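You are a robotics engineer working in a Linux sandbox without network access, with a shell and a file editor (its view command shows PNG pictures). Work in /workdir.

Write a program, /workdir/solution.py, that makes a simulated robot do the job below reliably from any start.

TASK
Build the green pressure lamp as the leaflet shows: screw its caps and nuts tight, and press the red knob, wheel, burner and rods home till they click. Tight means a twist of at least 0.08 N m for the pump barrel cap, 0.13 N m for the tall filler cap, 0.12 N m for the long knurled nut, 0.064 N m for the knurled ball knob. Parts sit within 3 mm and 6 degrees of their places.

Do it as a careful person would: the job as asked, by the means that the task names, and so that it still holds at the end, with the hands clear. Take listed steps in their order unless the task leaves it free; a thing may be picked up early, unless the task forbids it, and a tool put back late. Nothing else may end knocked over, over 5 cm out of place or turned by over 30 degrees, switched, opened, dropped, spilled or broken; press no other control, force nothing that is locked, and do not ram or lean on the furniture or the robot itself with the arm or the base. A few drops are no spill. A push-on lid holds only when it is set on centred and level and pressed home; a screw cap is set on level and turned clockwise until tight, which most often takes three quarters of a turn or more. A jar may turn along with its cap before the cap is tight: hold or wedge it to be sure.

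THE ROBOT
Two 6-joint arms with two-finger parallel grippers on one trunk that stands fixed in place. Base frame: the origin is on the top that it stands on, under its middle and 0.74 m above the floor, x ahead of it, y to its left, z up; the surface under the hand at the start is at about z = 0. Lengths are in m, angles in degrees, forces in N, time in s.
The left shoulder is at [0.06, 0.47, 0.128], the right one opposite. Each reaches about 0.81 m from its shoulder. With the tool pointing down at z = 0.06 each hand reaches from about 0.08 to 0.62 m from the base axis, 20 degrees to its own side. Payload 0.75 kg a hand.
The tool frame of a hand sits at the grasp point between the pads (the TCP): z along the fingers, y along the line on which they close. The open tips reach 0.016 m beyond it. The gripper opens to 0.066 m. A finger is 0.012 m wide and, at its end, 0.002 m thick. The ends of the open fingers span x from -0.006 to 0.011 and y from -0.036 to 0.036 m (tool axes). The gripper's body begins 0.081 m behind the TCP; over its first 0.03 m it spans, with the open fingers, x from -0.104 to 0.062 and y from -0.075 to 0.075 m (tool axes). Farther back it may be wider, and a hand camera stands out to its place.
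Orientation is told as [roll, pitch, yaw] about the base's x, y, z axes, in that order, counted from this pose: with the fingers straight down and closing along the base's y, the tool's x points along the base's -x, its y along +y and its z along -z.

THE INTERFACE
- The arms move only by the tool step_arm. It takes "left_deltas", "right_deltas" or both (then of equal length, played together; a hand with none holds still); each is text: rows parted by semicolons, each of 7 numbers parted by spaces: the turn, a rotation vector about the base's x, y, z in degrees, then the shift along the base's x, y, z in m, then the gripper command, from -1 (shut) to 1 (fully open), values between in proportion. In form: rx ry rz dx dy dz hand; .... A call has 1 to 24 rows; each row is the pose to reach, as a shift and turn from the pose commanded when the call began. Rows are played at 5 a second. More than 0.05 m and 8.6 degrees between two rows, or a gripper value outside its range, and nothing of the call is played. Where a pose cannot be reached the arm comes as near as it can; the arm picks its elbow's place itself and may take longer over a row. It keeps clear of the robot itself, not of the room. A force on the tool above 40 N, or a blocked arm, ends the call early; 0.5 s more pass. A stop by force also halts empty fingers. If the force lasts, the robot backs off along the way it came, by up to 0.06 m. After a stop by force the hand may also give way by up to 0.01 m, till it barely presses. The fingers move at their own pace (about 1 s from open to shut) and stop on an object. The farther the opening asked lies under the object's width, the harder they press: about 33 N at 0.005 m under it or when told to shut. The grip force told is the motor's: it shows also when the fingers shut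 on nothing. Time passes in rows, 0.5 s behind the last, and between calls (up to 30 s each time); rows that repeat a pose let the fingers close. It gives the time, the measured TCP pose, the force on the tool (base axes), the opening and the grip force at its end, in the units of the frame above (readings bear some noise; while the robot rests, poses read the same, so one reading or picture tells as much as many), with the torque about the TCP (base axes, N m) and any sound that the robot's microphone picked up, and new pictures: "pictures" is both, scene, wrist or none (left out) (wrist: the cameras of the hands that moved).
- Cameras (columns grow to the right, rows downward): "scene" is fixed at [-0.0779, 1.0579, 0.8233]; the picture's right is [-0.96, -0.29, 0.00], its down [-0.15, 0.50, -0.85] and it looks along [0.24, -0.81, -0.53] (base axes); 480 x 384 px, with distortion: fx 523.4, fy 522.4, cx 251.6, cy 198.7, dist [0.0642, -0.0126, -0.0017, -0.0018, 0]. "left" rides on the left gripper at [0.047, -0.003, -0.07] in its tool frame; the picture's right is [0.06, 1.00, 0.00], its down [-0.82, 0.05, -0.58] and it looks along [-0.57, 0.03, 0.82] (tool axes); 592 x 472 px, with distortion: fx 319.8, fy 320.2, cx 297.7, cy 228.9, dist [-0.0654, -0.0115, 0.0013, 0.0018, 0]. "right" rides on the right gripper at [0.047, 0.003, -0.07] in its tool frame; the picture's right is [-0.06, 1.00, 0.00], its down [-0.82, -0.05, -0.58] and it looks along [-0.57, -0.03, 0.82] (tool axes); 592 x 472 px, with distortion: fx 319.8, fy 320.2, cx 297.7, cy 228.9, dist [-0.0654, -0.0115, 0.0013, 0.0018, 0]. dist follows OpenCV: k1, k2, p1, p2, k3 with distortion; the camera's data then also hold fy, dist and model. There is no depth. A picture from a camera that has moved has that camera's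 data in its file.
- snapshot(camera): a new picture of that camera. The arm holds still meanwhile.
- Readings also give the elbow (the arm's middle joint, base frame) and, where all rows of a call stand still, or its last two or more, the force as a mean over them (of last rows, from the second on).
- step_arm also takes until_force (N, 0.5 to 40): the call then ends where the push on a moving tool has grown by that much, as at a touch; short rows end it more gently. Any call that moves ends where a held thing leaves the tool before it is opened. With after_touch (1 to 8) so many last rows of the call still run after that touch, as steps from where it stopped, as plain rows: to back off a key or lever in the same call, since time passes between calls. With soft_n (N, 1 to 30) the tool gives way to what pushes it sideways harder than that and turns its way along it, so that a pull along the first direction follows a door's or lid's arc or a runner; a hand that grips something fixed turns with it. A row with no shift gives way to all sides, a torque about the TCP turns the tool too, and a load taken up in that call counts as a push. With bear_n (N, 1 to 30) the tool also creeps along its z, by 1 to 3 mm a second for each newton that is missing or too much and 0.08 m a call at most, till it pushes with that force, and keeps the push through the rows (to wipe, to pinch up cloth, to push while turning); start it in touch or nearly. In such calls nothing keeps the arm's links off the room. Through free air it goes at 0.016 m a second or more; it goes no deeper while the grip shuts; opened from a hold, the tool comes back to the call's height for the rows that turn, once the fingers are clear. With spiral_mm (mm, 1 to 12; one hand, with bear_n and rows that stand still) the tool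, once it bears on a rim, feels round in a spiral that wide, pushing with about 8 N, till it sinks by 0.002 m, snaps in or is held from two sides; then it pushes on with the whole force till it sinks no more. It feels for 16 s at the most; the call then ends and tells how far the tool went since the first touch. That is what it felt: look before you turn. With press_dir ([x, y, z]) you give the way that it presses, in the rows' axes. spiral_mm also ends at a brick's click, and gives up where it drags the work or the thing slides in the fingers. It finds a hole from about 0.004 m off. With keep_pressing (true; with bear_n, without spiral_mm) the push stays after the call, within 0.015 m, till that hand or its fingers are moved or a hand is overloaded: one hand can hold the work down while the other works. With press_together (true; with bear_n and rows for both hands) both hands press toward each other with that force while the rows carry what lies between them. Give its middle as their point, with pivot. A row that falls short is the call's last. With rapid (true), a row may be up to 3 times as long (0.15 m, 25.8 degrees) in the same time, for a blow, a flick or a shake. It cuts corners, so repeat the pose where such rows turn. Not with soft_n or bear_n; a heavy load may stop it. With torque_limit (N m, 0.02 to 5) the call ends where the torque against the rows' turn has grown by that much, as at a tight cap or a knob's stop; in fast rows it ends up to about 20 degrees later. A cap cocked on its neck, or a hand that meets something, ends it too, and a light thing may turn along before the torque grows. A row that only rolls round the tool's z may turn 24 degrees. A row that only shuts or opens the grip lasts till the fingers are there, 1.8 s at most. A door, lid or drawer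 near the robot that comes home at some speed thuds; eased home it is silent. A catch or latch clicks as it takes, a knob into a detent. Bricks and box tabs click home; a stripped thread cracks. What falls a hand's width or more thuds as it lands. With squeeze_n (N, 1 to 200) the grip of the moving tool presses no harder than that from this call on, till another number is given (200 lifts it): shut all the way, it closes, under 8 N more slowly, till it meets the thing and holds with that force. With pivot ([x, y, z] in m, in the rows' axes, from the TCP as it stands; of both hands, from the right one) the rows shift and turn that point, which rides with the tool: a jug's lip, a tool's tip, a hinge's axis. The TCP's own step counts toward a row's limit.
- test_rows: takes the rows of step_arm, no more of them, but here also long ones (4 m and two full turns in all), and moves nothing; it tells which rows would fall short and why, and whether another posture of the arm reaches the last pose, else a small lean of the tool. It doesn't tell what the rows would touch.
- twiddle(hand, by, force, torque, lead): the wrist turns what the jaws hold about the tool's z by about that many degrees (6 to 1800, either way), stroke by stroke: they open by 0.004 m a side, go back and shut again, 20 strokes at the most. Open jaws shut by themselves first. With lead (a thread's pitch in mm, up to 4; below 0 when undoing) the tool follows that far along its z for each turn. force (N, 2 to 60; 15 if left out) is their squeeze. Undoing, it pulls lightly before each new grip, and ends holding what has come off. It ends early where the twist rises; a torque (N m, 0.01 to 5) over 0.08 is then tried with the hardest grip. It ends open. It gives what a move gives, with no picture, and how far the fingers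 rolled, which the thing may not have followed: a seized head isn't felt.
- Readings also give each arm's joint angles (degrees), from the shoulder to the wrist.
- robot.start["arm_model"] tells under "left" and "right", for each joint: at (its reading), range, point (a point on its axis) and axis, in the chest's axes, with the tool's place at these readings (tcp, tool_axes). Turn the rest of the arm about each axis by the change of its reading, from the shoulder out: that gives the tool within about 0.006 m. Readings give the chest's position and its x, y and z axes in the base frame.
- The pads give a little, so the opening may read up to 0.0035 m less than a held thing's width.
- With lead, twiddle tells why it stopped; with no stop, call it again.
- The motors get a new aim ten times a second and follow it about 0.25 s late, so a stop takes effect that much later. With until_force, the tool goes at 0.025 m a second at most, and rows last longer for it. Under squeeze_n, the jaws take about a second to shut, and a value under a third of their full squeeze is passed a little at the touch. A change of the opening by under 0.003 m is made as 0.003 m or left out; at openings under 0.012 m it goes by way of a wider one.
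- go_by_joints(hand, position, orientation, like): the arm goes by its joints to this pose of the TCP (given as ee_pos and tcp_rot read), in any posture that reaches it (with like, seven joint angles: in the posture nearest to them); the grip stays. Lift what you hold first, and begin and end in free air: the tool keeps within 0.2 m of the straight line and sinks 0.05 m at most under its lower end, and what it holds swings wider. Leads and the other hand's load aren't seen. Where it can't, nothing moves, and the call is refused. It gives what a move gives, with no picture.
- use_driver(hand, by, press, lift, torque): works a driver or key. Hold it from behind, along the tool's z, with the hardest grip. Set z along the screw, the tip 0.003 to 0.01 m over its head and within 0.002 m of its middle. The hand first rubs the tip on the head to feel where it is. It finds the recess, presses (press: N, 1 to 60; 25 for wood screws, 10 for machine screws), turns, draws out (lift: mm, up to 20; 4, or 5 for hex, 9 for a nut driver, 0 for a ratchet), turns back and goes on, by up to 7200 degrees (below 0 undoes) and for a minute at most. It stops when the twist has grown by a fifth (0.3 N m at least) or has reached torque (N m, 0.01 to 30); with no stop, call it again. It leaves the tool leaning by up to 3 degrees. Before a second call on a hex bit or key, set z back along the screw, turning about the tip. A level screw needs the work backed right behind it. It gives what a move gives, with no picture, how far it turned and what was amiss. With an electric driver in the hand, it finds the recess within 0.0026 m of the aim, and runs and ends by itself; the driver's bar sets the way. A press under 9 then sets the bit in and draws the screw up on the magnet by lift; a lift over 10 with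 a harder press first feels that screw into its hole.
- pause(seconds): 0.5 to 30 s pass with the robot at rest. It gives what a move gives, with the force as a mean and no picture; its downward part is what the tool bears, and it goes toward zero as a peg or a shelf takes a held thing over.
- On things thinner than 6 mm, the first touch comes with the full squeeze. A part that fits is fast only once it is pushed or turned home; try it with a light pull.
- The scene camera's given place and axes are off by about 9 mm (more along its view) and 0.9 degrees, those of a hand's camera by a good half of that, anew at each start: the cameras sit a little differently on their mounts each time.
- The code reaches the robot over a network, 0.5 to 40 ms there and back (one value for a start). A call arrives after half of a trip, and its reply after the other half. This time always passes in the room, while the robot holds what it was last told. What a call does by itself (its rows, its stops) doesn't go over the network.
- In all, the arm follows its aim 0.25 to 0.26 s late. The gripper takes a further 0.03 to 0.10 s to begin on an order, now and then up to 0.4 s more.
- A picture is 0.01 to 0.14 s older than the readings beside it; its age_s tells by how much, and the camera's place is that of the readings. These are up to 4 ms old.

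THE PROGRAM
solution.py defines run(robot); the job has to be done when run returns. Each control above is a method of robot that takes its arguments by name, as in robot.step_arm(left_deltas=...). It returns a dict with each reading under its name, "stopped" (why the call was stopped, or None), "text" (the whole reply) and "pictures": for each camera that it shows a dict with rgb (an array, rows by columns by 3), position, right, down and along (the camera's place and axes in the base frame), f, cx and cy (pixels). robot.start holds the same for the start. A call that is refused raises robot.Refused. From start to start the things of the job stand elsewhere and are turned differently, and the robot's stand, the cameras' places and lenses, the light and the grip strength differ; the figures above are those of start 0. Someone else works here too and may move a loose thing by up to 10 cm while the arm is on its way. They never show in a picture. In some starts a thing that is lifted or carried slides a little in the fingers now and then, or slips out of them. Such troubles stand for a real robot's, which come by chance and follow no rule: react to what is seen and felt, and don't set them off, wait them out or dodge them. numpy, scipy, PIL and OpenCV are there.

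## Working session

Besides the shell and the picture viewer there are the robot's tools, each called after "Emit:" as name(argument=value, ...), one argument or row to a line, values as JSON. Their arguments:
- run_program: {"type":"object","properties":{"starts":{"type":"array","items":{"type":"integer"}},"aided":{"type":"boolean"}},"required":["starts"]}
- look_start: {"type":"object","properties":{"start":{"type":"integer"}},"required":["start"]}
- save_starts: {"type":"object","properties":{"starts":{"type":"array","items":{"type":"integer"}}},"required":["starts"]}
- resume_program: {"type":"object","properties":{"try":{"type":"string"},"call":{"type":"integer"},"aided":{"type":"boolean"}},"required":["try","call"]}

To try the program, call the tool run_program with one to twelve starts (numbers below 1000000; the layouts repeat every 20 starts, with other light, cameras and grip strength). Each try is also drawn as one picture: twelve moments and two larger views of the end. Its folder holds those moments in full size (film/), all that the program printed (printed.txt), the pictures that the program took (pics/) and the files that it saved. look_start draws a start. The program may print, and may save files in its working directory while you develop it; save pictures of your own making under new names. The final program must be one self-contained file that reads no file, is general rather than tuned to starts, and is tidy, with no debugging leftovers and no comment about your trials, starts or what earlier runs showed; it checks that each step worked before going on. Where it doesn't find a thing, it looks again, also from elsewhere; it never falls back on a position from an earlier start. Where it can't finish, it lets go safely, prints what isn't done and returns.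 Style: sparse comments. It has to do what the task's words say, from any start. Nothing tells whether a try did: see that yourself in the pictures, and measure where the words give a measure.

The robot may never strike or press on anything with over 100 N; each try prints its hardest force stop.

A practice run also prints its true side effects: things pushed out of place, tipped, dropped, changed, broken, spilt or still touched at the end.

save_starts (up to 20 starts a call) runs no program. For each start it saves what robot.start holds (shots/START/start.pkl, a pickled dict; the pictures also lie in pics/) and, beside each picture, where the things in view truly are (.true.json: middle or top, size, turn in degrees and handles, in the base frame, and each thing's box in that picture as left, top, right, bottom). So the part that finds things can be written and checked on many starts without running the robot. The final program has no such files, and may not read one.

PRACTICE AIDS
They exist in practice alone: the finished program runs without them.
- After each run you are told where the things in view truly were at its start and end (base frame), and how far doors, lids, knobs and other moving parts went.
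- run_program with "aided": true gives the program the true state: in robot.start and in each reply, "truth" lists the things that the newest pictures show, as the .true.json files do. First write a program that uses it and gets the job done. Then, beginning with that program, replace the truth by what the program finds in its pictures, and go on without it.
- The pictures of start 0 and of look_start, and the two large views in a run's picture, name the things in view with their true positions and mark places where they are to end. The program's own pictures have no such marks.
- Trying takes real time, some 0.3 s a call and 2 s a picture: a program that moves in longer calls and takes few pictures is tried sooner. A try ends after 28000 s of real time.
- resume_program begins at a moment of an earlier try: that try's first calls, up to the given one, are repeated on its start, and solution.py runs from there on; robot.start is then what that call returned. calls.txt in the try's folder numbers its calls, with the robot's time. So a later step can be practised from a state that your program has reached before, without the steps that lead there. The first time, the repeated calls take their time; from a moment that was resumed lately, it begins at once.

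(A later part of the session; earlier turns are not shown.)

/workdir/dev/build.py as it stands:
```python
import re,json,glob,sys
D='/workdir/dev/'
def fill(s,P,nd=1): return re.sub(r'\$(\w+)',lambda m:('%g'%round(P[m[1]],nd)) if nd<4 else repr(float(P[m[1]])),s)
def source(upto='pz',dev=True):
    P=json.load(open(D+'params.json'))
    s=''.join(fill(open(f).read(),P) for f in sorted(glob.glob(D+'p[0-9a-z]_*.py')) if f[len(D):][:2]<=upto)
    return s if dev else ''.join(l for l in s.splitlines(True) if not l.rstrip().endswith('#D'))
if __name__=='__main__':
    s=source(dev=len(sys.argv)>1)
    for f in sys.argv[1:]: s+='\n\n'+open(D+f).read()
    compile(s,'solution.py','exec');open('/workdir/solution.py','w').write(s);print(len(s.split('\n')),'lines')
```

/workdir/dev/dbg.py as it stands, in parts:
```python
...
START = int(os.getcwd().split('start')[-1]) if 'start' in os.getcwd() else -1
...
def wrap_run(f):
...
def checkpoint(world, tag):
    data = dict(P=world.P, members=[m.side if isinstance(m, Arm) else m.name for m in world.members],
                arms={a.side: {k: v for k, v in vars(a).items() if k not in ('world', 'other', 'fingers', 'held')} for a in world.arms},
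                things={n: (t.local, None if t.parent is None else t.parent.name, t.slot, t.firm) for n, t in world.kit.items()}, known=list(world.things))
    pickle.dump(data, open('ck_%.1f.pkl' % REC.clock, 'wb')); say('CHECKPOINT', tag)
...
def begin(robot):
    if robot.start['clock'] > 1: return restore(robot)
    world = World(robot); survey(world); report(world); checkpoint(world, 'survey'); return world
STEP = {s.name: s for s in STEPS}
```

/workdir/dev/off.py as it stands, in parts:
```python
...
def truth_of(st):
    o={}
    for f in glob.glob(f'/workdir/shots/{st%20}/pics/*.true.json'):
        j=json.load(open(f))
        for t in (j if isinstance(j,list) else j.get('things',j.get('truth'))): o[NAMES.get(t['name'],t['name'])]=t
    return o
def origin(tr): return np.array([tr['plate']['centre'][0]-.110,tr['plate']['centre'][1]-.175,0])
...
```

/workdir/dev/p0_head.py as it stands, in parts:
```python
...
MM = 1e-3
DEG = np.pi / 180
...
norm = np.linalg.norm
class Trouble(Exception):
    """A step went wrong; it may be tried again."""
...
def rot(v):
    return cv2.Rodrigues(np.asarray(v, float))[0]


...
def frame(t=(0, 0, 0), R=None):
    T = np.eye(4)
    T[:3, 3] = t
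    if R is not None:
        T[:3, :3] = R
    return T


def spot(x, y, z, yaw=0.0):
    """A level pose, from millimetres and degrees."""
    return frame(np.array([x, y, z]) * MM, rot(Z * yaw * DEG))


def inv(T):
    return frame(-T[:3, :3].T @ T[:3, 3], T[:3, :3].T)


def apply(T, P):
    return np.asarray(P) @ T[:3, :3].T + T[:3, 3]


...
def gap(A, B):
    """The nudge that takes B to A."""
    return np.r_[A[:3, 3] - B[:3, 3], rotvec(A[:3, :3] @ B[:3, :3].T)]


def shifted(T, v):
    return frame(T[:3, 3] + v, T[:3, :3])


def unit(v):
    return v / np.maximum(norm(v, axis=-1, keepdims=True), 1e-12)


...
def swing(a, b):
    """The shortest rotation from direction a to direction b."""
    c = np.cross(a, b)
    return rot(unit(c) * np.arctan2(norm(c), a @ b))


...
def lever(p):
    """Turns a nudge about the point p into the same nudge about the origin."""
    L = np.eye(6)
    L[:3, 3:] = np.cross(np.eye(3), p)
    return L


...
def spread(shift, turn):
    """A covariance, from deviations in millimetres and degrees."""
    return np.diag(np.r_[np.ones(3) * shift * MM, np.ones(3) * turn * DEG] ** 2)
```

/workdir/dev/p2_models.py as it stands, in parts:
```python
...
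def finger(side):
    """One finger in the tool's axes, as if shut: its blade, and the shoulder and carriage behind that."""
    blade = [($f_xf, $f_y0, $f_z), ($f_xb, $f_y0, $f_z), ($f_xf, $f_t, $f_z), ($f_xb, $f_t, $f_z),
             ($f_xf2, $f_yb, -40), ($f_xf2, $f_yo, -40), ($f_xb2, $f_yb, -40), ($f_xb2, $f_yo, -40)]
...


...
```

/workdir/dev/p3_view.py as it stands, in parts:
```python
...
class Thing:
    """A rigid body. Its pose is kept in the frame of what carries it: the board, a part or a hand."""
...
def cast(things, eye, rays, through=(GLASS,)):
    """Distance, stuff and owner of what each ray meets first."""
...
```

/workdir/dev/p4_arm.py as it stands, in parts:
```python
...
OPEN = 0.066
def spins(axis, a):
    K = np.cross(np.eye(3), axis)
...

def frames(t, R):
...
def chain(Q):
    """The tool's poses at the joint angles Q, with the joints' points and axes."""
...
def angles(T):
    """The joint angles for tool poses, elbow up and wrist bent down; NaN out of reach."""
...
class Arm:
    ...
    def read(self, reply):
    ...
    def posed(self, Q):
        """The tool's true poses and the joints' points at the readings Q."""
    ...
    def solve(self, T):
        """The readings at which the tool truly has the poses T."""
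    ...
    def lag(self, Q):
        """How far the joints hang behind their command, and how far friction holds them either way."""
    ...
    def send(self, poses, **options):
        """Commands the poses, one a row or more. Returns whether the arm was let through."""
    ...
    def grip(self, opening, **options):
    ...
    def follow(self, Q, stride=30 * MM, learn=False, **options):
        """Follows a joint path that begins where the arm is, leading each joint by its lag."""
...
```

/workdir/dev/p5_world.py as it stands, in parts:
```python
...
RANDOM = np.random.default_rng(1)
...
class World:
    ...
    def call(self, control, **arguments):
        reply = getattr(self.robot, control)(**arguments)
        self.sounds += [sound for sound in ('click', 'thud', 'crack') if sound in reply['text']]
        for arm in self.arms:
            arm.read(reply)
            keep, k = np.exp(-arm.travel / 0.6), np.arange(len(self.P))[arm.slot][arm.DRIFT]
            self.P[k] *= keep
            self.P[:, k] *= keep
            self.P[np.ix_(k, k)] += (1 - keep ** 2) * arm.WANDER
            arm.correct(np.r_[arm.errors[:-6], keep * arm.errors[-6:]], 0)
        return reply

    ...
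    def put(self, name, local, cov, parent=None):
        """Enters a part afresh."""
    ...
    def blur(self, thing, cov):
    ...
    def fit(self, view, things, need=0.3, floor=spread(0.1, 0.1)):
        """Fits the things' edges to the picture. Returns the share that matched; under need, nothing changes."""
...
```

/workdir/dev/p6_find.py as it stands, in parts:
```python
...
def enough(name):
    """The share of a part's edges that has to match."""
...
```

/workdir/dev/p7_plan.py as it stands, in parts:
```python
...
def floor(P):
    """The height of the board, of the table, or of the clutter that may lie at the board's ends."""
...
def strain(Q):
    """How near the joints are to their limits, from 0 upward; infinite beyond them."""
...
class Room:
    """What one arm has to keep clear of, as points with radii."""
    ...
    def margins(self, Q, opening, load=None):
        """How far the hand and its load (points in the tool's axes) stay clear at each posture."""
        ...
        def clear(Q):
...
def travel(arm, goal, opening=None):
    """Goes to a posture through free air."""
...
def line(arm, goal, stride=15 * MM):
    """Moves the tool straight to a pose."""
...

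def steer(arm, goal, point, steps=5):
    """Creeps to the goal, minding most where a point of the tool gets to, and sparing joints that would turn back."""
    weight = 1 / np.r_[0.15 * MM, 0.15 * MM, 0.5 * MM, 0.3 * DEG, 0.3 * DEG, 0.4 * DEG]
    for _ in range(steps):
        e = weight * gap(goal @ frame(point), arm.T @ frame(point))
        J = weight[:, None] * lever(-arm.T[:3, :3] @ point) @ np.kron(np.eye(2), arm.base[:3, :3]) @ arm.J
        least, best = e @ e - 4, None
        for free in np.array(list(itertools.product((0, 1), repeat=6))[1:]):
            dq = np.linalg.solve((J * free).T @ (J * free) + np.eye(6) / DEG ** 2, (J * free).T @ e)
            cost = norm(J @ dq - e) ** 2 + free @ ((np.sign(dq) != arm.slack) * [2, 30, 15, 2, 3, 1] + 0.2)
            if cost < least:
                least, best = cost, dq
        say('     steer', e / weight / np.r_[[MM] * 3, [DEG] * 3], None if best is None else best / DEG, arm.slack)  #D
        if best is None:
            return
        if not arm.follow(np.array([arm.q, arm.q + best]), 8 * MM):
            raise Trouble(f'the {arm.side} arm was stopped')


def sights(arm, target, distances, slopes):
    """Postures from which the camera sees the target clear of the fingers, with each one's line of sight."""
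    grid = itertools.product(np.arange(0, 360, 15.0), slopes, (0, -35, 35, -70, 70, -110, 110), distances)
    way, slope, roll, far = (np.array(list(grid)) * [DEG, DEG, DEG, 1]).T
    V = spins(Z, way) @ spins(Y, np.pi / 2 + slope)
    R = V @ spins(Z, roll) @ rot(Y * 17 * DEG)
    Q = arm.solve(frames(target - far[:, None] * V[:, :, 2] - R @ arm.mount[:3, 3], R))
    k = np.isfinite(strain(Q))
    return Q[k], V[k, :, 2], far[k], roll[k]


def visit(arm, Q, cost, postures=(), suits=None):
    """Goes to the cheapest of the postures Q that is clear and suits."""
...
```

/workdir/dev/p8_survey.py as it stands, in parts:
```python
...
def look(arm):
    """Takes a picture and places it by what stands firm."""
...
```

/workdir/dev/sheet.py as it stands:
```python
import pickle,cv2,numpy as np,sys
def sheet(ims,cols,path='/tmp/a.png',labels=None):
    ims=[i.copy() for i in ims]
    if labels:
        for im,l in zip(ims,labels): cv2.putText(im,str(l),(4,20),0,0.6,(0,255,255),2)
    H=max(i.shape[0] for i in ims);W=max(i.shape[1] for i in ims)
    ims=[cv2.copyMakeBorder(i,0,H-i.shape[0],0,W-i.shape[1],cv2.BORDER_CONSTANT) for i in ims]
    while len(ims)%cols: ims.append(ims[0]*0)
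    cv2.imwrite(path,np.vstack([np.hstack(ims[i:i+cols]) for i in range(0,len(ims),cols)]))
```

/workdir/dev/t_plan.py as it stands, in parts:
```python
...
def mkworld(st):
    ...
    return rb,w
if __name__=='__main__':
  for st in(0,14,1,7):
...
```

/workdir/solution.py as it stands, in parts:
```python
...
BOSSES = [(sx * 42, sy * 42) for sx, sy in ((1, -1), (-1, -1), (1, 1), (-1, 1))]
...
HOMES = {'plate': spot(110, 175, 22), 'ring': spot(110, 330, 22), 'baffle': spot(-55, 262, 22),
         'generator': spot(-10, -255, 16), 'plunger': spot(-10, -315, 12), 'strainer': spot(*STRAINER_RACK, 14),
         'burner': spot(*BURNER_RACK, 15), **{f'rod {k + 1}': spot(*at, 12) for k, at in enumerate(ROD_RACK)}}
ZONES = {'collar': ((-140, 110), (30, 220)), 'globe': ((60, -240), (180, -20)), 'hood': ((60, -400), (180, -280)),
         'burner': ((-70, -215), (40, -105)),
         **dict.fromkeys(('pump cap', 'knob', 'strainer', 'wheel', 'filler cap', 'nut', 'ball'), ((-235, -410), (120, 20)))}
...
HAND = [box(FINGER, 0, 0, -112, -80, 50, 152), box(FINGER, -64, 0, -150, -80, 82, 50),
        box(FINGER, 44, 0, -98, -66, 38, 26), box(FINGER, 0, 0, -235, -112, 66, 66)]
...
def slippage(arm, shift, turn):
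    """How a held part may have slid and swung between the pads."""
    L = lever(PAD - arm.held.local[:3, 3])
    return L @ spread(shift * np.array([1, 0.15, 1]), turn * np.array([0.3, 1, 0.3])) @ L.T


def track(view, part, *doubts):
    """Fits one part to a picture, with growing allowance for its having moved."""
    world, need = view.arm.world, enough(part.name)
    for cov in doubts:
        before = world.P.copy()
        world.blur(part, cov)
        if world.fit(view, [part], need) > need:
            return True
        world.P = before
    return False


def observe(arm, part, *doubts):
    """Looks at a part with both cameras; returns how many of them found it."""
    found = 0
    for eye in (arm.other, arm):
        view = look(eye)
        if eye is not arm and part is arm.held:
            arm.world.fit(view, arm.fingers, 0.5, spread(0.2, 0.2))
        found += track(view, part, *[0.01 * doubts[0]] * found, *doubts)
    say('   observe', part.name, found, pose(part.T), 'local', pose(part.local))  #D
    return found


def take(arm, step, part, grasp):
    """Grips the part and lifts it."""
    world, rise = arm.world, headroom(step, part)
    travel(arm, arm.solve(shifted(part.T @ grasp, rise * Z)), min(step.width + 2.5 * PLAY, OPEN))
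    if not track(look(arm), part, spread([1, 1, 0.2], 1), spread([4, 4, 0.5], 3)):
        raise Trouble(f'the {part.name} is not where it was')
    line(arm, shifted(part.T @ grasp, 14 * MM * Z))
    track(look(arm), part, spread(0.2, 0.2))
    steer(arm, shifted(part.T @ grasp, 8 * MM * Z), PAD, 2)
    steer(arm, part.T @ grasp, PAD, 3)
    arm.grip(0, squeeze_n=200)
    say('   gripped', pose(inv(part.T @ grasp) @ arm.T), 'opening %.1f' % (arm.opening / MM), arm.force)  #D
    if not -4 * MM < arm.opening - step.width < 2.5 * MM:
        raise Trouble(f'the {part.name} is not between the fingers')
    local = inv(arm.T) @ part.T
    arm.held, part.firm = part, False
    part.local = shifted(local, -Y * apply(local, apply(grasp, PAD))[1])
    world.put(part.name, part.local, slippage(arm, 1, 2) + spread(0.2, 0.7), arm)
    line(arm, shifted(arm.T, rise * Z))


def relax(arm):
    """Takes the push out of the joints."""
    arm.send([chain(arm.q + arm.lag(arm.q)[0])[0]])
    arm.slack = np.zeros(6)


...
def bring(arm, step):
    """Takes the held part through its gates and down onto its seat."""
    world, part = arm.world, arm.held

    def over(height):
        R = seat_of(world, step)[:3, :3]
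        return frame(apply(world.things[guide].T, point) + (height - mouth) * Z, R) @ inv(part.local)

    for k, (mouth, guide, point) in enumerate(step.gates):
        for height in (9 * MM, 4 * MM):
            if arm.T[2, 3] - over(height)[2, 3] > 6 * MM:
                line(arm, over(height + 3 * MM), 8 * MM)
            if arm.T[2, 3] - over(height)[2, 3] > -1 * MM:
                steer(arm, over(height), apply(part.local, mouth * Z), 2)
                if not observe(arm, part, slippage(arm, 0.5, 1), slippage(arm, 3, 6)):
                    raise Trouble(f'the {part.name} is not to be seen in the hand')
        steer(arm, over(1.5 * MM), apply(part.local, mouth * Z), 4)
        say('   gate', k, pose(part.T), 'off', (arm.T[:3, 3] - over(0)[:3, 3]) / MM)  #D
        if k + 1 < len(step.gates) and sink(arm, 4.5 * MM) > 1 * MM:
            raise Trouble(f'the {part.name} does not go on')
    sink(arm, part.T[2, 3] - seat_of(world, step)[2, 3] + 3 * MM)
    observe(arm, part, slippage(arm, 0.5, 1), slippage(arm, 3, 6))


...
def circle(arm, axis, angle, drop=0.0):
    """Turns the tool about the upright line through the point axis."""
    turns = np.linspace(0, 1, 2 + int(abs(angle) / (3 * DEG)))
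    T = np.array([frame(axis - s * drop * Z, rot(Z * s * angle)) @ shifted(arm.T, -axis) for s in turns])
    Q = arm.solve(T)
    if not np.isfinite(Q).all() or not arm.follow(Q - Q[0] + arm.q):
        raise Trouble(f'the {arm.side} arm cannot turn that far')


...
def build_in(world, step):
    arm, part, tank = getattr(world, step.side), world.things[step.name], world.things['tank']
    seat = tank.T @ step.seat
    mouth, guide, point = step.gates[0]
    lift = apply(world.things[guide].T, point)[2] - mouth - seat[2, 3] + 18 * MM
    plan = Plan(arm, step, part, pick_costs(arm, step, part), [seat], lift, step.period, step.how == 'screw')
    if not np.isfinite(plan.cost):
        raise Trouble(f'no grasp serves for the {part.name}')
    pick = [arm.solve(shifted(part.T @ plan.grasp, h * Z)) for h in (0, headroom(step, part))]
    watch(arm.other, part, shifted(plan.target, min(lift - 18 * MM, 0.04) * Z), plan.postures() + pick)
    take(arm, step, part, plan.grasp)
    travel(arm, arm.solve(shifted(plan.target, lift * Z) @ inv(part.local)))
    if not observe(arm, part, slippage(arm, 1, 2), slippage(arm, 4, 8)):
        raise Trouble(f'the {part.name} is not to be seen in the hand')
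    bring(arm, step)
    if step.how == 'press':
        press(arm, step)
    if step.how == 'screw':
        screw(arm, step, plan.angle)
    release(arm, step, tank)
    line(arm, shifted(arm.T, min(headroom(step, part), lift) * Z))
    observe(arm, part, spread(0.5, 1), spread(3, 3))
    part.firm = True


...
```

```bash
cd /workdir/dev; cp p9_grasp.py old_p9.txt; cp pa_hands.py old_pa.txt
python - <<'E'
import re
s=open('p5_world.py').read()
s=s.replace("""        self.sounds += [sound for sound in ('click', 'thud', 'crack') if sound in reply['text']]
""","""        self.sounds += [line for line in reply['text'].splitlines() if line.startswith('heard')]
""")
open('p5_world.py','w').write(s)
s=open('p7_plan.py').read()
a=s.index('def steer(');b=s.index('def sights(')
s=s[:a]+'''def creep(arm, goal, point):
    """One small move to the goal, minding most where a point of the tool gets to, and sparing joints that would
    have to turn back. Returns whether there was anything to gain."""
    weight = 1 / np.r_[0.15 * MM, 0.15 * MM, 0.5 * MM, 0.4 * DEG, 0.4 * DEG, 0.4 * DEG]
    e = weight * gap(goal @ frame(point), arm.T @ frame(point))
    J = weight[:, None] * lever(-arm.T[:3, :3] @ point) @ np.kron(np.eye(2), arm.base[:3, :3]) @ arm.J
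    least, best = e @ e - 3, None
    for free in np.array(list(itertools.product((0, 1), repeat=6))[1:]):
        dq = np.linalg.solve((J * free).T @ (J * free) + np.eye(6) / DEG ** 2, (J * free).T @ e)
        cost = norm(J @ dq - e) ** 2 + free @ ((np.sign(dq) != arm.slack) * [2, 30, 15, 2, 3, 1] + 0.2)
        if cost < least:
            least, best = cost, dq
    say('     creep', e / weight / np.r_[[MM] * 3, [DEG] * 3], None if best is None else best / DEG, arm.slack, arm.force)  #D
    if best is not None and not arm.follow(np.array([arm.q, arm.q + best]), 4 * MM):
        raise Trouble(f'the {arm.side} arm was stopped')
    return best is not None


def above(arm, goal, point):
    return apply(arm.T, point)[2] - apply(goal, point)[2]


def steer(arm, goal, point, steps=4, spare=1.2 * MM):
    """Creeps to the goal; the tool may stay under it by spare."""
    for _ in range(steps):
        height = above(arm, goal, point)
        if not creep(arm, shifted(goal, np.clip(height, -spare, 0) * Z), point):
            break


def lower(arm, goal, point):
    """Creeps down the upright line to the goal, or until the tool meets something; returns how far it fell short."""
    calm = max(arm.force[2], 3.0)
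    for _ in range(60):
        height = above(arm, goal, point)
        stride = min(height, 2.5 * MM) if height < 9 * MM else min(height - 6.5 * MM, 10 * MM)
        if height < 0.7 * MM or not creep(arm, shifted(goal, (height - stride) * Z), point):
            break
        if height - above(arm, goal, point) > 0.7 * stride:
            calm = min(max(arm.force[2], 2.0), calm + 1.5)
        if arm.force[2] > calm + 6:
            break
    return above(arm, goal, point)


'''+s[b:]
open('p7_plan.py','w').write(s)
E
cat > p9_grasp.py <<'E'


# ---------------------------------------------------------------- the leaflet (millimetres and degrees)

class Place:
    """A pose in the frame of a host. A part gets there from above, through gates: at each, a height on its own axis
    (the mouth) meets a point of another thing. A turn by period makes no difference (0: no turn does)."""

    def __init__(self, host, local, gates=(), period=0):
        self.host, self.local, self.period = host, local, period
        self.gates = [(mouth * MM, guide, np.array(point) * MM) for mouth, guide, point in gates]

    def pose(self, world, part=None):
        """The place in the board's frame, turned as nearly as may be like the part."""
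        T = world.things[self.host].T @ self.local
        if part is None:
            return T
        R = T[:3, :3].T @ swing(part.T[:3, 2], T[:3, 2]) @ part.T[:3, :3]
        yaw = np.arctan2(R[1, 0], R[0, 0]) / DEG
        return T @ spot(0, 0, 0, self.period * round(yaw / self.period) if self.period else yaw)

    def heights(self, world):
        """How far above the place the part meets each gate."""
        level = self.pose(world)[2, 3]
        return [apply(world.things[guide].T, point)[2] - mouth - level for mouth, guide, point in self.gates]

    def lift(self, world):
        return max([0, *self.heights(world)]) + 18 * MM


class Step:
    """One part: where it first rests on the tank, how much deeper it then goes, and how it is gripped: the fingers
    close on width, radius away from its axis and rolled by roll, and reach down to the height low."""

    def __init__(self, name, side, at, gates, width, low, radius=0.0, roll=0.0, period=0, how='set', deeper=0.0, twist=0.0):
        self.name, self.side, self.how, self.twist = name, side, how, twist
        self.place, self.deeper = Place('tank', spot(*at), gates, period), deeper * MM
        self.width, self.low, self.radius, self.roll = width * MM, low * MM, radius * MM, roll * DEG
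        self.turns = np.arange(24) >= 0


PUMP, FILLER, VALVE, FEED, MIDDLE = (0, -58), (0, 58), (-58, 0), (-27, 0), (0, 0)
STEPS = [
    Step('plunger', 'right', (*PUMP, 28), [(0, 'tank', (*PUMP, 76))], 5.9, 52),
    Step('pump cap', 'right', (*PUMP, 73.4), [(0, 'plunger', (0, 0, 64.6)), (11, 'plunger', (0, 0, 64.6)),
                                              (0, 'tank', (*PUMP, 76))], 27, 3.5, how='screw', deeper=5, twist=0.08),
    Step('knob', 'right', (*PUMP, 88), [(0, 'plunger', (0, 0, 64.6))], 19.6, 3.5, how='press', deeper=2.5),
    Step('strainer', 'right', (*FILLER, 66.7), [(0, 'tank', (*FILLER, 79.7))], 20.9, 14.5),
    Step('wheel', 'right', (*VALVE, 78.5), [(0, 'tank', (*VALVE, 84))], 28.3, 3.5, how='press', deeper=2.5),
    Step('filler cap', 'right', (*FILLER, 74.3), [(0, 'strainer', (0, 0, 20.1)), (0, 'tank', (*FILLER, 79.7))], 29, 8,
         how='screw', deeper=5, twist=0.13),
    Step('collar', 'left', (*MIDDLE, 64), [(0, 'tank', (*MIDDLE, 126)), (0, 'tank', (*MIDDLE, 92))], 1.9, 32, 39.1),
    Step('plate', 'left', (*MIDDLE, 110), [(0, 'tank', (*MIDDLE, 126))], 16.3, 1.5, 58.8, 14, 360),
    Step('baffle', 'left', (*MIDDLE, 112.5), [(0, 'tank', (*MIDDLE, 126))], 25.7, 3.8, period=360),
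    Step('generator', 'right', (*FEED, 114.4), [(0, 'tank', (*FEED, 126))], 5.7, 52),
    Step('nut', 'right', (*FEED, 120), [(0, 'generator', (0, 0, 82)), (26, 'generator', (0, 0, 82)),
                                        (0, 'tank', (*FEED, 127))], 20.6, 17, how='screw', deeper=5, twist=0.12),
    Step('burner', 'right', (*MIDDLE, 115), [(0, 'tank', (*MIDDLE, 123.1))], 5.9, 101, period=360, how='press', deeper=2.5),
    *[Step(f'rod {k + 1}', 'left', (*at, 115), [(0, 'plate', (*at, 12.8))], 5.9, 66, how='press', deeper=2.5)
      for k, at in enumerate(BOSSES)],
    Step('globe', 'right', (*MIDDLE, 112.5), [(0, 'burner', (0, 0, 156.7)), (0, 'plate', (0, 0, 105)),
                                              (0, 'plate', (0, 0, 8.5))], 2.6, 84, 47.8),
    Step('ring', 'left', (*MIDDLE, 209), [(0, 'burner', (0, 0, 156.7)), (0, 'globe', (0, 0, 99))], 2.1, 4, 51.8,
         period=90, how='drop', deeper=11.5),
    Step('hood', 'right', (*MIDDLE, 203), [(0, 'burner', (0, 0, 156.7)), (46, 'burner', (0, 0, 156.7))], 58, 37),
    Step('ball', 'right', (*MIDDLE, 262), [(0, 'burner', (0, 0, 156.7))], 25, 5, how='screw', deeper=5, twist=0.064),
]


# ---------------------------------------------------------------- choosing grasps

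LEANS, TURNS = np.arange(-170, 181, 10) * DEG, np.arange(24) * 15 * DEG
PAD, DEPTH, TIP = np.array([2.5, 0, 9.8]) * MM, 5.5 * MM, 5.1 * MM
PLAY = 4 * MM


def grasps(step, pad=PAD):
    """The tool's poses in the part's frame, by lean, wall and turn."""
    lean, wall, turn = np.meshgrid(LEANS, (-1, 1) if step.radius else (0,), TURNS, indexing='ij')
    R = spins(Z, turn) @ spins(X, -wall * step.roll) @ spins(Y, np.pi - lean)
    height = step.low + np.maximum(DEPTH * np.cos(lean) + TIP * np.abs(np.sin(lean)), 3 * MM)
    return frames(height[..., None] * Z + wall[..., None] * step.radius * spins(Z, turn)[..., 1] - R @ pad, R)


def rate(room, T, lifts, opening):
    """The cost of each tool pose, reached from above; infinite where it cannot be had. Also gives the postures."""
    shape, T = T.shape[:-2], T.reshape(-1, 4, 4)
    Q = np.array([room.arm.solve(frames(T[:, :3, 3] + lift * Z, T[:, :3, :3])) for lift in lifts])
    cost = strain(Q).max(0) + (np.arccos(-T[:, 2, 2].clip(-1, 1)) / (45 * DEG)) ** 2 + 3 * T[:, 2, 1] ** 2
    cost[(T[:, 2, 2] > -0.15) | (np.abs(T[:, 2, 1]) > 0.6) | ~(np.ptp(Q, axis=0).max(1) < 70 * DEG)] = np.inf
    tightest = np.full(len(T), 1.0)
    for postures in Q:
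        k = np.flatnonzero(np.isfinite(cost) & (tightest > 1.2 * MM))
        tightest[k] = np.minimum(tightest[k], room.margins(postures[k], opening))
    cost += np.where(tightest > 1.2 * MM, 4 * np.exp(-np.abs(tightest) / (3 * MM)), np.inf)
    return cost.reshape(shape), Q[0].reshape(*shape, 6)


def sweeps(cost, Q):
    """For each grasp of a cap: the cost of the best clockwise stroke that begins with it, and its angle."""
    worst, best, angle = cost, np.full(cost.shape, np.inf), np.zeros(cost.shape)
    for n in range(1, 13):
        smooth = np.abs(np.roll(Q, n, -2) - np.roll(Q, n - 1, -2)).max(-1) < 40 * DEG
        worst = np.maximum(worst, np.where(smooth, np.roll(cost, n, -1), np.inf))
        better = worst + 12 / n < best
        best, angle = np.where(better, worst + 12 / n, best), np.where(better, n * 15 * DEG, angle)
    return best, angle


def headroom(step, part):
    """How far the hand has to rise to be clear of the part."""
    return max(0.035, apply(part.T, part.cloud)[:, 2].max() - apply(part.T, Z * step.low)[2] + 0.018)


def pick_costs(arm, step, part, pad=PAD):
    if not step.place.period and abs(part.T[2, 2]) < 0.7:
        part.local = part.local @ spot(0, 0, 0, np.arctan2(part.T[2, 1], part.T[2, 0]) / DEG)
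    room = Room(arm, [arm.other], [part, arm.world.board])
    cost, Q = rate(room, part.T @ grasps(step, pad), headroom(step, part) * np.array([0, 0.4, 1]), step.width + 2 * PLAY)
    return np.where(step.turns, cost, np.inf), Q


class Plan:
    """A grasp that serves both to take a part and to put it at one of the places."""

    def __init__(self, arm, step, part, places):
        world, G, picks = arm.world, grasps(step), pick_costs(arm, step, part)[0]
        targets, period = [place.pose(world) for place in places], places[0].period
        self.arm, self.lift = arm, places[0].lift(world)
        room = Room(arm, [arm.other, part], [part.at(targets[0])] * (len(places) == 1))
        T = np.array(targets)[:, None, None, None] @ G
        T[:, ~np.isfinite(picks).any(-1)] = np.nan
        puts, Q = rate(room, T, np.linspace(0, self.lift, 2 + int(self.lift / 0.04)), step.width + 1.5 * PLAY)
        link = np.where((np.subtract.outer(np.arange(24), np.arange(24)) * 15) % (period or 15), np.inf, 0)
        total = picks[..., None] + puts[..., None, :] + link
        k, lean, wall, first, second = np.unravel_index(total.argmin(), total.shape)
        self.cost, self.grasp, self.place = total.min(), G[lean, wall, first], places[k]
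        self.target = T[k, lean, wall, second] @ inv(self.grasp)
        say('  plan', step.name, arm.side, 'cost %.1f = %.1f + %.1f' % (self.cost, picks[lean, wall, first], puts[k, lean, wall, second]), 'lean %.0f turn %.0f>%.0f wall %d' % (LEANS[lean] / DEG, first * 15, second * 15, wall), Q[k, lean, wall, second] / DEG)  #D

    def postures(self):
        """Postures that the arm takes at the target, the lowest first."""
        poses = [shifted(self.target, h * Z) for h in np.linspace(0, self.lift, 2 + int(self.lift / 0.04))]
        return list(self.arm.solve(np.array(poses) @ self.grasp))


def watch(arm, part, T, postures):
    """Brings the idle arm to where it sees the part at T from the side, clear of the other arm's postures."""
    worker = arm.other
    hand = worker.posed(postures[0])[0]
    marks = apply(T, part.outline[RANDOM.integers(len(part.outline), size=40)])
    target = marks.mean(0)
    scene = [t for t in arm.world.things.values() if t is not part] + [Thing('hand', HAND, hand)]
    scene += [finger.at(hand @ frame(k * Y * 0.008)) for finger, k in zip(worker.fingers, (-1, 1))]
    Q, lines, far, roll = sights(arm, target, np.array([0.15, 0.19, 0.24]) + part.sizes.max() / 2, (12, 24, 36, 50))
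    now = target - arm.camera()[:3, 3]
    Q, lines, far, roll = np.r_[Q, [arm.q]], np.r_[lines, [unit(now)]], np.r_[far, norm(now) - 0.05], np.r_[roll, 0]
    cost = 1.2 * np.abs(lines @ unit(target - apply(hand, worker.mount[:3, 3]))) + 5 * far - lines[:, 2] + 0.15 * np.abs(roll)

    def suits(i):
        tool = arm.posed(Q[i])[0]
        camera = tool @ arm.mount
        c, own = apply(inv(camera), marks), [finger.at(tool @ finger.local) for finger in arm.fingers]
        depth = cast(scene + own, camera[:3, 3], unit(marks - camera[:3, 3]))[0]
        return ((depth > norm(c, axis=1)) & (np.abs(c[:, :2]) < c[:, 2:] * (0.7, 0.55)).all(1)).mean() > 0.45

    try:
        visit(arm, Q, cost, postures, suits)
    except Trouble:
        visit(arm, Q, cost, postures)
E
cat > pa_hands.py <<'E'


# ---------------------------------------------------------------- handling

GIVE = 1 / np.array([60, 265, 300, 15, 45, 15])
AXLE = np.array([0.5, 0, 9.8]) * MM


def slippage(arm, shift, turn):
    """How a held part may have slid and swung between the pads."""
    L = lever(PAD - arm.held.local[:3, 3])
    return L @ spread(shift * np.array([1, 0.15, 1]), turn * np.array([0.3, 1, 0.3])) @ L.T


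def track(view, part, *doubts):
    """Fits one part to a picture, with growing allowance for its having moved."""
    world, need = view.arm.world, enough(part.name)
    for cov in doubts:
        before = world.P.copy()
        world.blur(part, cov)
        if world.fit(view, [part], need) > need:
            return True
        world.P = before
    return False


def observe(arm, part, *doubts):
    """Looks at a part with both cameras; returns how many of them found it."""
    found = 0
    for eye in (arm.other, arm):
        view = look(eye)
        if eye is not arm and part is arm.held:
            arm.world.fit(view, arm.fingers, 0.5, spread(0.2, 0.2))
        found += track(view, part, *[0.01 * doubts[0]] * found, *doubts)
    say('   observe', part.name, found, pose(part.T), 'local', pose(part.local))  #D
    return found


def check_load(arm, scale=0.5):
    if not observe(arm, arm.held, slippage(arm, scale, 2 * scale), slippage(arm, 4, 8)):
        raise Trouble(f'the {arm.held.name} is not to be seen in the hand')


def approach(arm, step, part, grasp):
    """Brings the open fingers round the part."""
    travel(arm, arm.solve(shifted(part.T @ grasp, headroom(step, part) * Z)), min(step.width + 2 * PLAY, OPEN))
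    if not track(look(arm), part, spread([1, 1, 0.2], 1), spread([4, 4, 0.5], 3)):
        raise Trouble(f'the {part.name} is not where it was')
    line(arm, shifted(part.T @ grasp, 15 * MM * Z))
    track(look(arm), part, spread(0.2, 0.2))
    steer(arm, shifted(part.T @ grasp, 10 * MM * Z), PAD, 2, 3 * MM)
    if lower(arm, part.T @ grasp, PAD) > 2.5 * MM:
        raise Trouble(f'the fingers do not get round the {part.name}')
    steer(arm, part.T @ grasp, PAD, 2)


def close(arm, step):
    arm.grip(0)
    say('   gripped', 'opening %.1f' % (arm.opening / MM), arm.force)  #D
    if not max(step.width - 4 * MM, 1 * MM) < arm.opening < step.width + 2.5 * MM:
        raise Trouble(f'the {step.name} is not between the fingers')


def take(arm, step, part, grasp):
    """Grips the part and lifts it."""
    approach(arm, step, part, grasp)
    say('   at grasp', pose(inv(part.T @ grasp) @ arm.T))  #D
    close(arm, step)
    local, rise = inv(arm.T) @ part.T, headroom(step, part)
    arm.held, part.firm = part, False
    part.local = shifted(local, -Y * apply(local, apply(grasp, PAD))[1])
    arm.world.put(part.name, part.local, slippage(arm, 1, 2) + spread(0.2, 0.7), arm)
    line(arm, shifted(arm.T, rise * Z), 8 * MM)


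def relax(arm):
    """Takes the push out of the joints."""
    arm.send([chain(arm.q + arm.lag(arm.q)[0])[0]])
    arm.slack = np.zeros(6)


def release(arm, step, host=None):
    part = arm.held
    relax(arm)
    T = part.T
    arm.grip(step.width + 1.5 * PLAY)
    arm.held = None
    arm.world.put(part.name, T if host is None else inv(host.T) @ T, spread(1, 2), host)


def bring(arm, place):
    """Takes the held part through its gates and down to its place."""
    world, part = arm.world, arm.held

    def over(height):
        R = place.pose(world, part)[:3, :3]
        return frame(apply(world.things[guide].T, point) + (height - mouth) * Z, R) @ inv(part.local)

    for k, (mouth, guide, point) in enumerate(place.gates):
        for height in (9 * MM, 4.5 * MM):
            tip = apply(part.local, mouth * Z)
            if above(arm, over(height), tip) > -1.5 * MM:
                if k:
                    lower(arm, over(height), tip)
                else:
                    line(arm, over(min(height + 3 * MM, above(arm, over(0), tip))), 8 * MM)
                steer(arm, over(height), tip, 2, 2 * MM)
                check_load(arm)
        tip = apply(part.local, mouth * Z)
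        steer(arm, over(2 * MM), tip)
        say('   gate', k, pose(part.T), 'off', (apply(arm.T, tip) - apply(over(0), tip)) / MM)  #D
        room = place.heights(world)[k]
        if lower(arm, over(-min(3 * MM, room)), tip) > 1.5 * MM:
            raise Trouble(f'the {part.name} does not go on')
    short = lower(arm, over(-room - 6 * MM), tip)
    say('   down', pose(part.T), 'short %.1f' % (short / MM), arm.force)  #D
    check_load(arm)


def press(arm, step):
    """Pushes the held part down, ever harder, until it clicks."""
    world, lead, top = arm.world, angles(arm.command) - arm.q, arm.T[2, 3]
    world.sounds.clear()
    for force in range(3, 50, 3):
        arm.send([chain(arm.q + lead - force * GIVE * arm.J[2])[0]])
        say('     press', force, pose(arm.held.T), arm.force, (angles(arm.command) - arm.q) / DEG, world.sounds)  #D
        if world.sounds or norm(arm.force) > 33 or top - arm.T[2, 3] > 9 * MM:
            break
    relax(arm)
    check_load(arm)


def circle(arm, axis, angle, drop=0.0, **options):
    """Turns the tool about the upright line through the point axis; returns whether it was let through."""
    turns = np.linspace(0, 1, 2 + int(abs(angle) / (3 * DEG)))
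    Q = arm.solve(np.array([frame(axis - s * drop * Z, rot(Z * s * angle)) @ shifted(arm.T, -axis) for s in turns]))
    if not np.isfinite(Q).all():
        raise Trouble(f'the {arm.side} arm cannot turn that far')
    return arm.follow(Q - Q[0] + arm.q, **options)


def stroke_of(arm, step, part):
    """The best grasp for turning a cap, with the angle of its stroke and its cost."""
    cost, Q = pick_costs(arm, step, part, AXLE)
    cost, angle = sweeps(cost + (np.abs(LEANS) > 0)[:, None, None], Q)
    k = np.unravel_index(cost.argmin(), cost.shape)
    say('  stroke plan', arm.side, 'cost %.1f lean %.0f turn %.0f angle %.0f' % (cost[k], LEANS[k[0]] / DEG, k[2] * 15, angle[k] / DEG))  #D
    return cost[k], grasps(step, AXLE)[k], angle[k]


def move(step, part, plan):
    """Takes a part and puts it at the plan's place."""
    arm, world, place = plan.arm, plan.arm.world, plan.place
    pick = [arm.solve(shifted(part.T @ plan.grasp, h * Z)) for h in (0, headroom(step, part))]
    watch(arm.other, part, shifted(plan.target, min(plan.lift - 18 * MM, 0.04) * Z), plan.postures() + pick)
    take(arm, step, part, plan.grasp)
    travel(arm, arm.solve(shifted(plan.target, plan.lift * Z) @ inv(part.local)))
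    check_load(arm, 1)
    bring(arm, place)
    if place is step.place and step.how == 'press':
        press(arm, step)
    release(arm, step, world.things[place.host])
    line(arm, shifted(arm.T, min(headroom(step, part), plan.lift) * Z))
    observe(arm, part, spread(0.5, 1), spread(3, 3))
    part.firm = True


def build_in(world, step):
    arm, part = getattr(world, step.side), world.things[step.name]
    plan = Plan(arm, step, part, [step.place])
    if not np.isfinite(plan.cost):
        raise Trouble(f'no grasp serves for the {part.name}')
    move(step, part, plan)
E
cat > t_grasp.py <<'E'
from t_plan import *
import sys
say=lambda *a:print(*a)
import off; off.say=say
def full(st):
    rb,w=mkworld(st);tr=truth_of(st);o=origin(tr)
    for n,T in HOMES.items(): w.put(n,T,spread(1,1))
    for n in ZONES:
        if n in('burner',): continue
        c=np.array(tr[n]['centre'])-o if n in tr else np.array([-.15,-.06,0])
        if n=='nut': c=np.array([-.1,-.2,0])
        w.put(n,frame(np.r_[c[:2],floor(c)]),spread(1,1))
    return rb,w
if __name__=='__main__':
  for st in map(int,sys.argv[1:]):
    rb,w=full(st);tank=w.things['tank'];print('START',st)
    for step in STEPS:
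        arm,part=getattr(w,step.side),w.things[step.name]
        p=Plan(arm,step,part,[step.place])
        w.put(step.name,step.place.local,spread(1,1),tank)
        if step.how=='screw':
            for a in w.arms: stroke_of(a,step,part)
        w.put(step.name,shifted(step.place.local,-step.deeper*Z),spread(1,1),tank)
E
time OMP_NUM_THREADS=1 python t_grasp.py 0 7
```

```text
START 0
  plan plunger right cost 1.6 = 0.3 + 1.3 lean -10 turn 0>0 wall 0 [52.9  26.31 76.44  8.02 83.38 51.55]
  plan pump cap right cost 1.2 = 0.5 + 0.8 lean 0 turn 0>0 wall 0 [56.54 22.23 83.08 -0.   74.69 56.54]
  stroke plan left cost 8.3 lean 20 turn 300 angle 45
  stroke plan right cost 1.8 lean 0 turn 90 angle 180
  plan knob right cost 0.9 = 0.4 + 0.5 lean -10 turn 15>300 wall 0 [ 52.28  18.32  86.81   9.77  71.3  109.43]
  plan strainer right cost 2.7 = 0.3 + 2.4 lean -10 turn 0>285 wall 0 [ 60.54  37.49  57.16   7.14  78.27 134.52]
  plan wheel right cost 1.3 = 0.5 + 0.7 lean -10 turn 15>0 wall 0 [62.31 29.97 69.99  8.88 84.79 61.14]
  plan filler cap right cost 1.6 = 0.5 + 1.1 lean -10 turn 75>285 wall 0 [ 60.54  37.47  56.98   7.13  78.46 134.55]
  stroke plan left cost 1.8 lean 0 turn 0 angle 180
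  stroke plan right cost 2.9 lean 0 turn 105 angle 180
  plan collar left cost 1.5 = 0.5 + 0.9 lean 10 turn 255>330 wall 1 [-61.87  32.33  63.13   5.42  76.09 -32.78]
  plan plate left cost 1.7 = 0.7 + 0.9 lean 0 turn 345>345 wall 1 [-54.59  26.45  70.78 -11.18  74.04 -37.33]
  plan baffle left cost 2.9 = 0.9 + 2.1 lean 10 turn 315>315 wall 0 [-64.6   36.72  51.65   3.37  82.21 -19.78]
  plan generator right cost 1.0 = 0.3 + 0.7 lean 10 turn 135>105 wall 0 [ 60.35  22.25  66.14   7.04  84.5  -44.89]
  plan nut right cost 1.3 = 0.5 + 0.8 lean 10 turn 165>75 wall 0 [ 62.25  20.6   74.32   2.27  75.33 -13.13]
  stroke plan left cost 3.9 lean 20 turn 345 angle 120
  stroke plan right cost 1.7 lean 0 turn 135 angle 180
  plan burner right cost 1.3 = 0.5 + 0.8 lean 20 turn 90>90 wall 0 [ 56.    18.04  64.7   11.18  80.65 -34.21]
  plan rod 1 left cost 3.6 = 1.8 + 1.9 lean 50 turn 255>255 wall 0 [-49.38  32.65  59.52 -45.29  62.82  67.97]
  plan rod 2 left cost 2.9 = 0.9 + 1.9 lean 30 turn 240>315 wall 0 [-73.91  26.93  60.29  15.25  66.73 -31.71]
  plan rod 3 left cost 1.6 = 0.8 + 0.8 lean 20 turn 240>285 wall 0 [-54.97  24.43  61.52  -6.96  75.28  20.68]
  plan rod 4 left cost 1.5 = 0.6 + 0.9 lean -10 turn 345>60 wall 0 [ -61.81   25.58   58.22   -8.49   90.88 -122.34]
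  plan globe right cost 2.9 = 0.8 + 2.1 lean 30 turn 105>30 wall 0 [ 61.95   6.72  87.18 -17.58  61.17  37.06]
  plan ring left cost 3.6 = 0.9 + 2.7 lean -30 turn 255>75 wall 1 [ -59.29   17.34   69.61  -22.06   72.39 -131.41]
  plan hood right cost 1.7 = 0.7 + 1.0 lean 30 turn 105>75 wall 0 [ 56.76   9.64  74.95   9.79  66.98 -19.8 ]
  plan ball right cost 2.3 = 1.4 + 0.9 lean 20 turn 120>75 wall 0 [ 58.11  18.91  53.39   5.7   88.5  -16.07]
  stroke plan left cost 5.5 lean 40 turn 330 angle 75
  stroke plan right cost 4.3 lean 30 turn 120 angle 105
START 7
  plan plunger right cost 1.5 = 0.3 + 1.2 lean -10 turn 0>0 wall 0 [48.97 18.88 88.24  7.65 79.57 47.15]
  plan pump cap right cost 1.2 = 0.5 + 0.7 lean 0 turn 15>0 wall 0 [52.75 14.75 94.52 -0.   70.74 52.75]
  stroke plan left cost inf lean -170 turn 0 angle 0
  stroke plan right cost 1.8 lean 0 turn 90 angle 180
  plan knob right cost 1.0 = 0.5 + 0.4 lean -10 turn 15>300 wall 0 [ 47.92  11.34  97.05  10.21  68.81 104.45]
  plan strainer right cost 3.4 = 1.0 + 2.4 lean -20 turn 195>330 wall 0 [52.61 34.91 63.47 19.92 84.64 80.2 ]
  plan wheel right cost 1.2 = 0.6 + 0.6 lean -10 turn 0>0 wall 0 [59.38 21.22 84.22  8.73 79.81 57.43]
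  plan filler cap right cost 1.4 = 0.6 + 0.9 lean 10 turn 90>120 wall 0 [ 57.47  29.84  69.98   9.15  75.71 -64.44]
  stroke plan left cost 2.5 lean 0 turn 0 angle 180
  stroke plan right cost 1.8 lean 0 turn 120 angle 180
  plan collar left cost 2.2 = 1.0 + 1.2 lean 30 turn 225>285 wall 1 [-59.35  33.7   65.22  -9.8   52.42  19.65]
  plan plate left cost 1.8 = 0.7 + 1.1 lean 0 turn 0>0 wall 1 [-60.18  31.73  62.    -7.18  74.18 -58.95]
  plan baffle left cost 4.2 = 1.3 + 2.9 lean -20 turn 150>150 wall 0 [-70.08  42.47  43.29  12.97  78.96 139.14]
  plan generator right cost 0.9 = 0.3 + 0.6 lean -10 turn 330>300 wall 0 [ 55.77  14.21  78.38   9.06  83.11 115.02]
  plan nut right cost 1.1 = 0.5 + 0.6 lean 10 turn 165>105 wall 0 [ 57.02  13.72  84.56   7.67  75.12 -49.52]
  stroke plan left cost 5.0 lean 30 turn 315 angle 75
  stroke plan right cost 1.5 lean 0 turn 135 angle 180
  plan burner right cost 1.0 = 0.3 + 0.6 lean 10 turn 75>75 wall 0 [ 55.97  14.65  68.08   3.25  87.81 -18.89]
  plan rod 1 left cost 4.5 = 2.0 + 2.6 lean -50 turn 15>75 wall 0 [ -52.51   43.65   40.75  -41.57   66.33 -120.46]
  plan rod 2 left cost inf = inf + inf lean -170 turn 0>0 wall 0 [nan nan nan nan nan nan]
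  plan rod 3 left cost 2.1 = 1.0 + 1.1 lean 30 turn 240>285 wall 0 [-57.01  26.66  60.73  -9.88  64.18  20.05]
  plan rod 4 left cost 1.9 = 0.7 + 1.1 lean 20 turn 210>270 wall 0 [-64.63  26.41  58.32  -8.64  77.2   25.95]
  plan globe right cost 2.2 = 0.8 + 1.4 lean 30 turn 75>15 wall 0 [ 62.77  -0.24  95.91 -24.08  65.17  54.29]
  plan ring left cost 4.9 = 1.2 + 3.7 lean -40 turn 225>135 wall 0 [-65.49  19.89  69.8   16.3   53.27 154.1 ]
  plan hood right cost 1.2 = 0.4 + 0.8 lean 20 turn 105>75 wall 0 [ 54.31   7.94  74.43   7.07  78.91 -20.91]
  plan ball right cost 1.7 = 0.8 + 0.9 lean 10 turn 165>60 wall 0 [57.13 17.02 54.58  0.5  98.41 -2.75]
  stroke plan left cost 6.5 lean 50 turn 315 angle 60
  stroke plan right cost 3.7 lean 20 turn 120 angle 120
real	0m20.125s
user	0m18.048s
sys	0m1.995s
```

```bash
cd /workdir/dev; cat > exp5.py <<'E'
def tighten_exp(world, step, mode, strokes=6):
    arm, part = world.right, world.things[step.name]
    cost, grasp, angle = stroke_of(arm, step, part)
    approach(arm, step, part, grasp)
    if mode == 'twiddle':
        for k in range(3):
            r = world.call('twiddle', hand='right', by=360, force=15, torque=0.2, lead=2.3)
            say('   twiddle', arm.q / DEG, arm.opening, arm.T[:3, 3] / MM)
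            track(look(arm.other), part, spread(0.5, 1)); say('   cap', pose(part.local))
        return
    for stroke in range(strokes):
        close(arm, step)
        axis = part.T[:3, 3]
        n = int(angle / (22.5 * DEG) + .5) if mode == 'A' else 1
        for _ in range(n):
            ok = circle(arm, axis, -angle / n, 2.3 * MM * angle / n / (2 * np.pi), **({} if mode == 'A' else dict(torque_limit=1.6 * step.twist)))
            say('     turn', ok, 'q6 %.1f z %.1f' % (arm.q[5] / DEG, arm.T[2, 3] / MM), arm.force, 'Mz %.2f Mtool %.2f' % (arm.moment[2], arm.moment @ arm.reading[:3, 2]), (angles(arm.command) - arm.q) / DEG, 'op %.1f' % (arm.opening / MM), world.sounds)
        relax(arm)
        arm.grip(step.width + 1.5 * PLAY)
        track(look(arm.other), part, spread([.3, .3, 1], [1, 1, 0]))
        say('   stroke', stroke, pose(part.local))
        d = gap(part.T @ grasp, arm.T)
        circle(arm, axis, d[5] % (2 * np.pi) if abs(d[5]) > .2 else d[5])
        steer(arm, part.T @ grasp, AXLE, 3)
    line(arm, shifted(arm.T, headroom(step, part) * Z))
    observe(arm, part, spread(.5, 1), spread(3, 3))

def run(robot):
    world = begin(robot)
    P = ['collar', 'plate', 'baffle', 'generator']
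    names, mode = {20: (['plunger', 'pump cap', 'knob'], 'A'), 21: (['strainer', 'filler cap'], 'A'), 22: (['strainer', 'wheel', 'filler cap'], 'B'), 23: (['strainer', 'filler cap'], 'twiddle'),
                   27: (['plunger', 'pump cap', 'knob'], 'B'), 28: (P, 'roll'), 24: (P, 'roll'), 25: (P, 'rim'), 26: (P, 'boss')}[START]
    s = STEP['plate']
    if mode == 'rim': s.width, s.low, s.radius, s.roll = 2.3 * MM, 3.8 * MM, 51.8 * MM, 0
    if mode == 'boss': s.width, s.low, s.radius, s.roll, s.turns = 14.8 * MM, 3.8 * MM, 58.1 * MM, 0, np.arange(24) % 6 == 3
    for n in names:
        say('STEP', n); build_in(world, STEP[n]); checkpoint(world, n)
        if STEP[n].how == 'screw': tighten_exp(world, STEP[n], mode); checkpoint(world, n + ' tight')
run = wrap_run(run)
E
python build.py dbg.py exp5.py
```

```text
1761 lines
```

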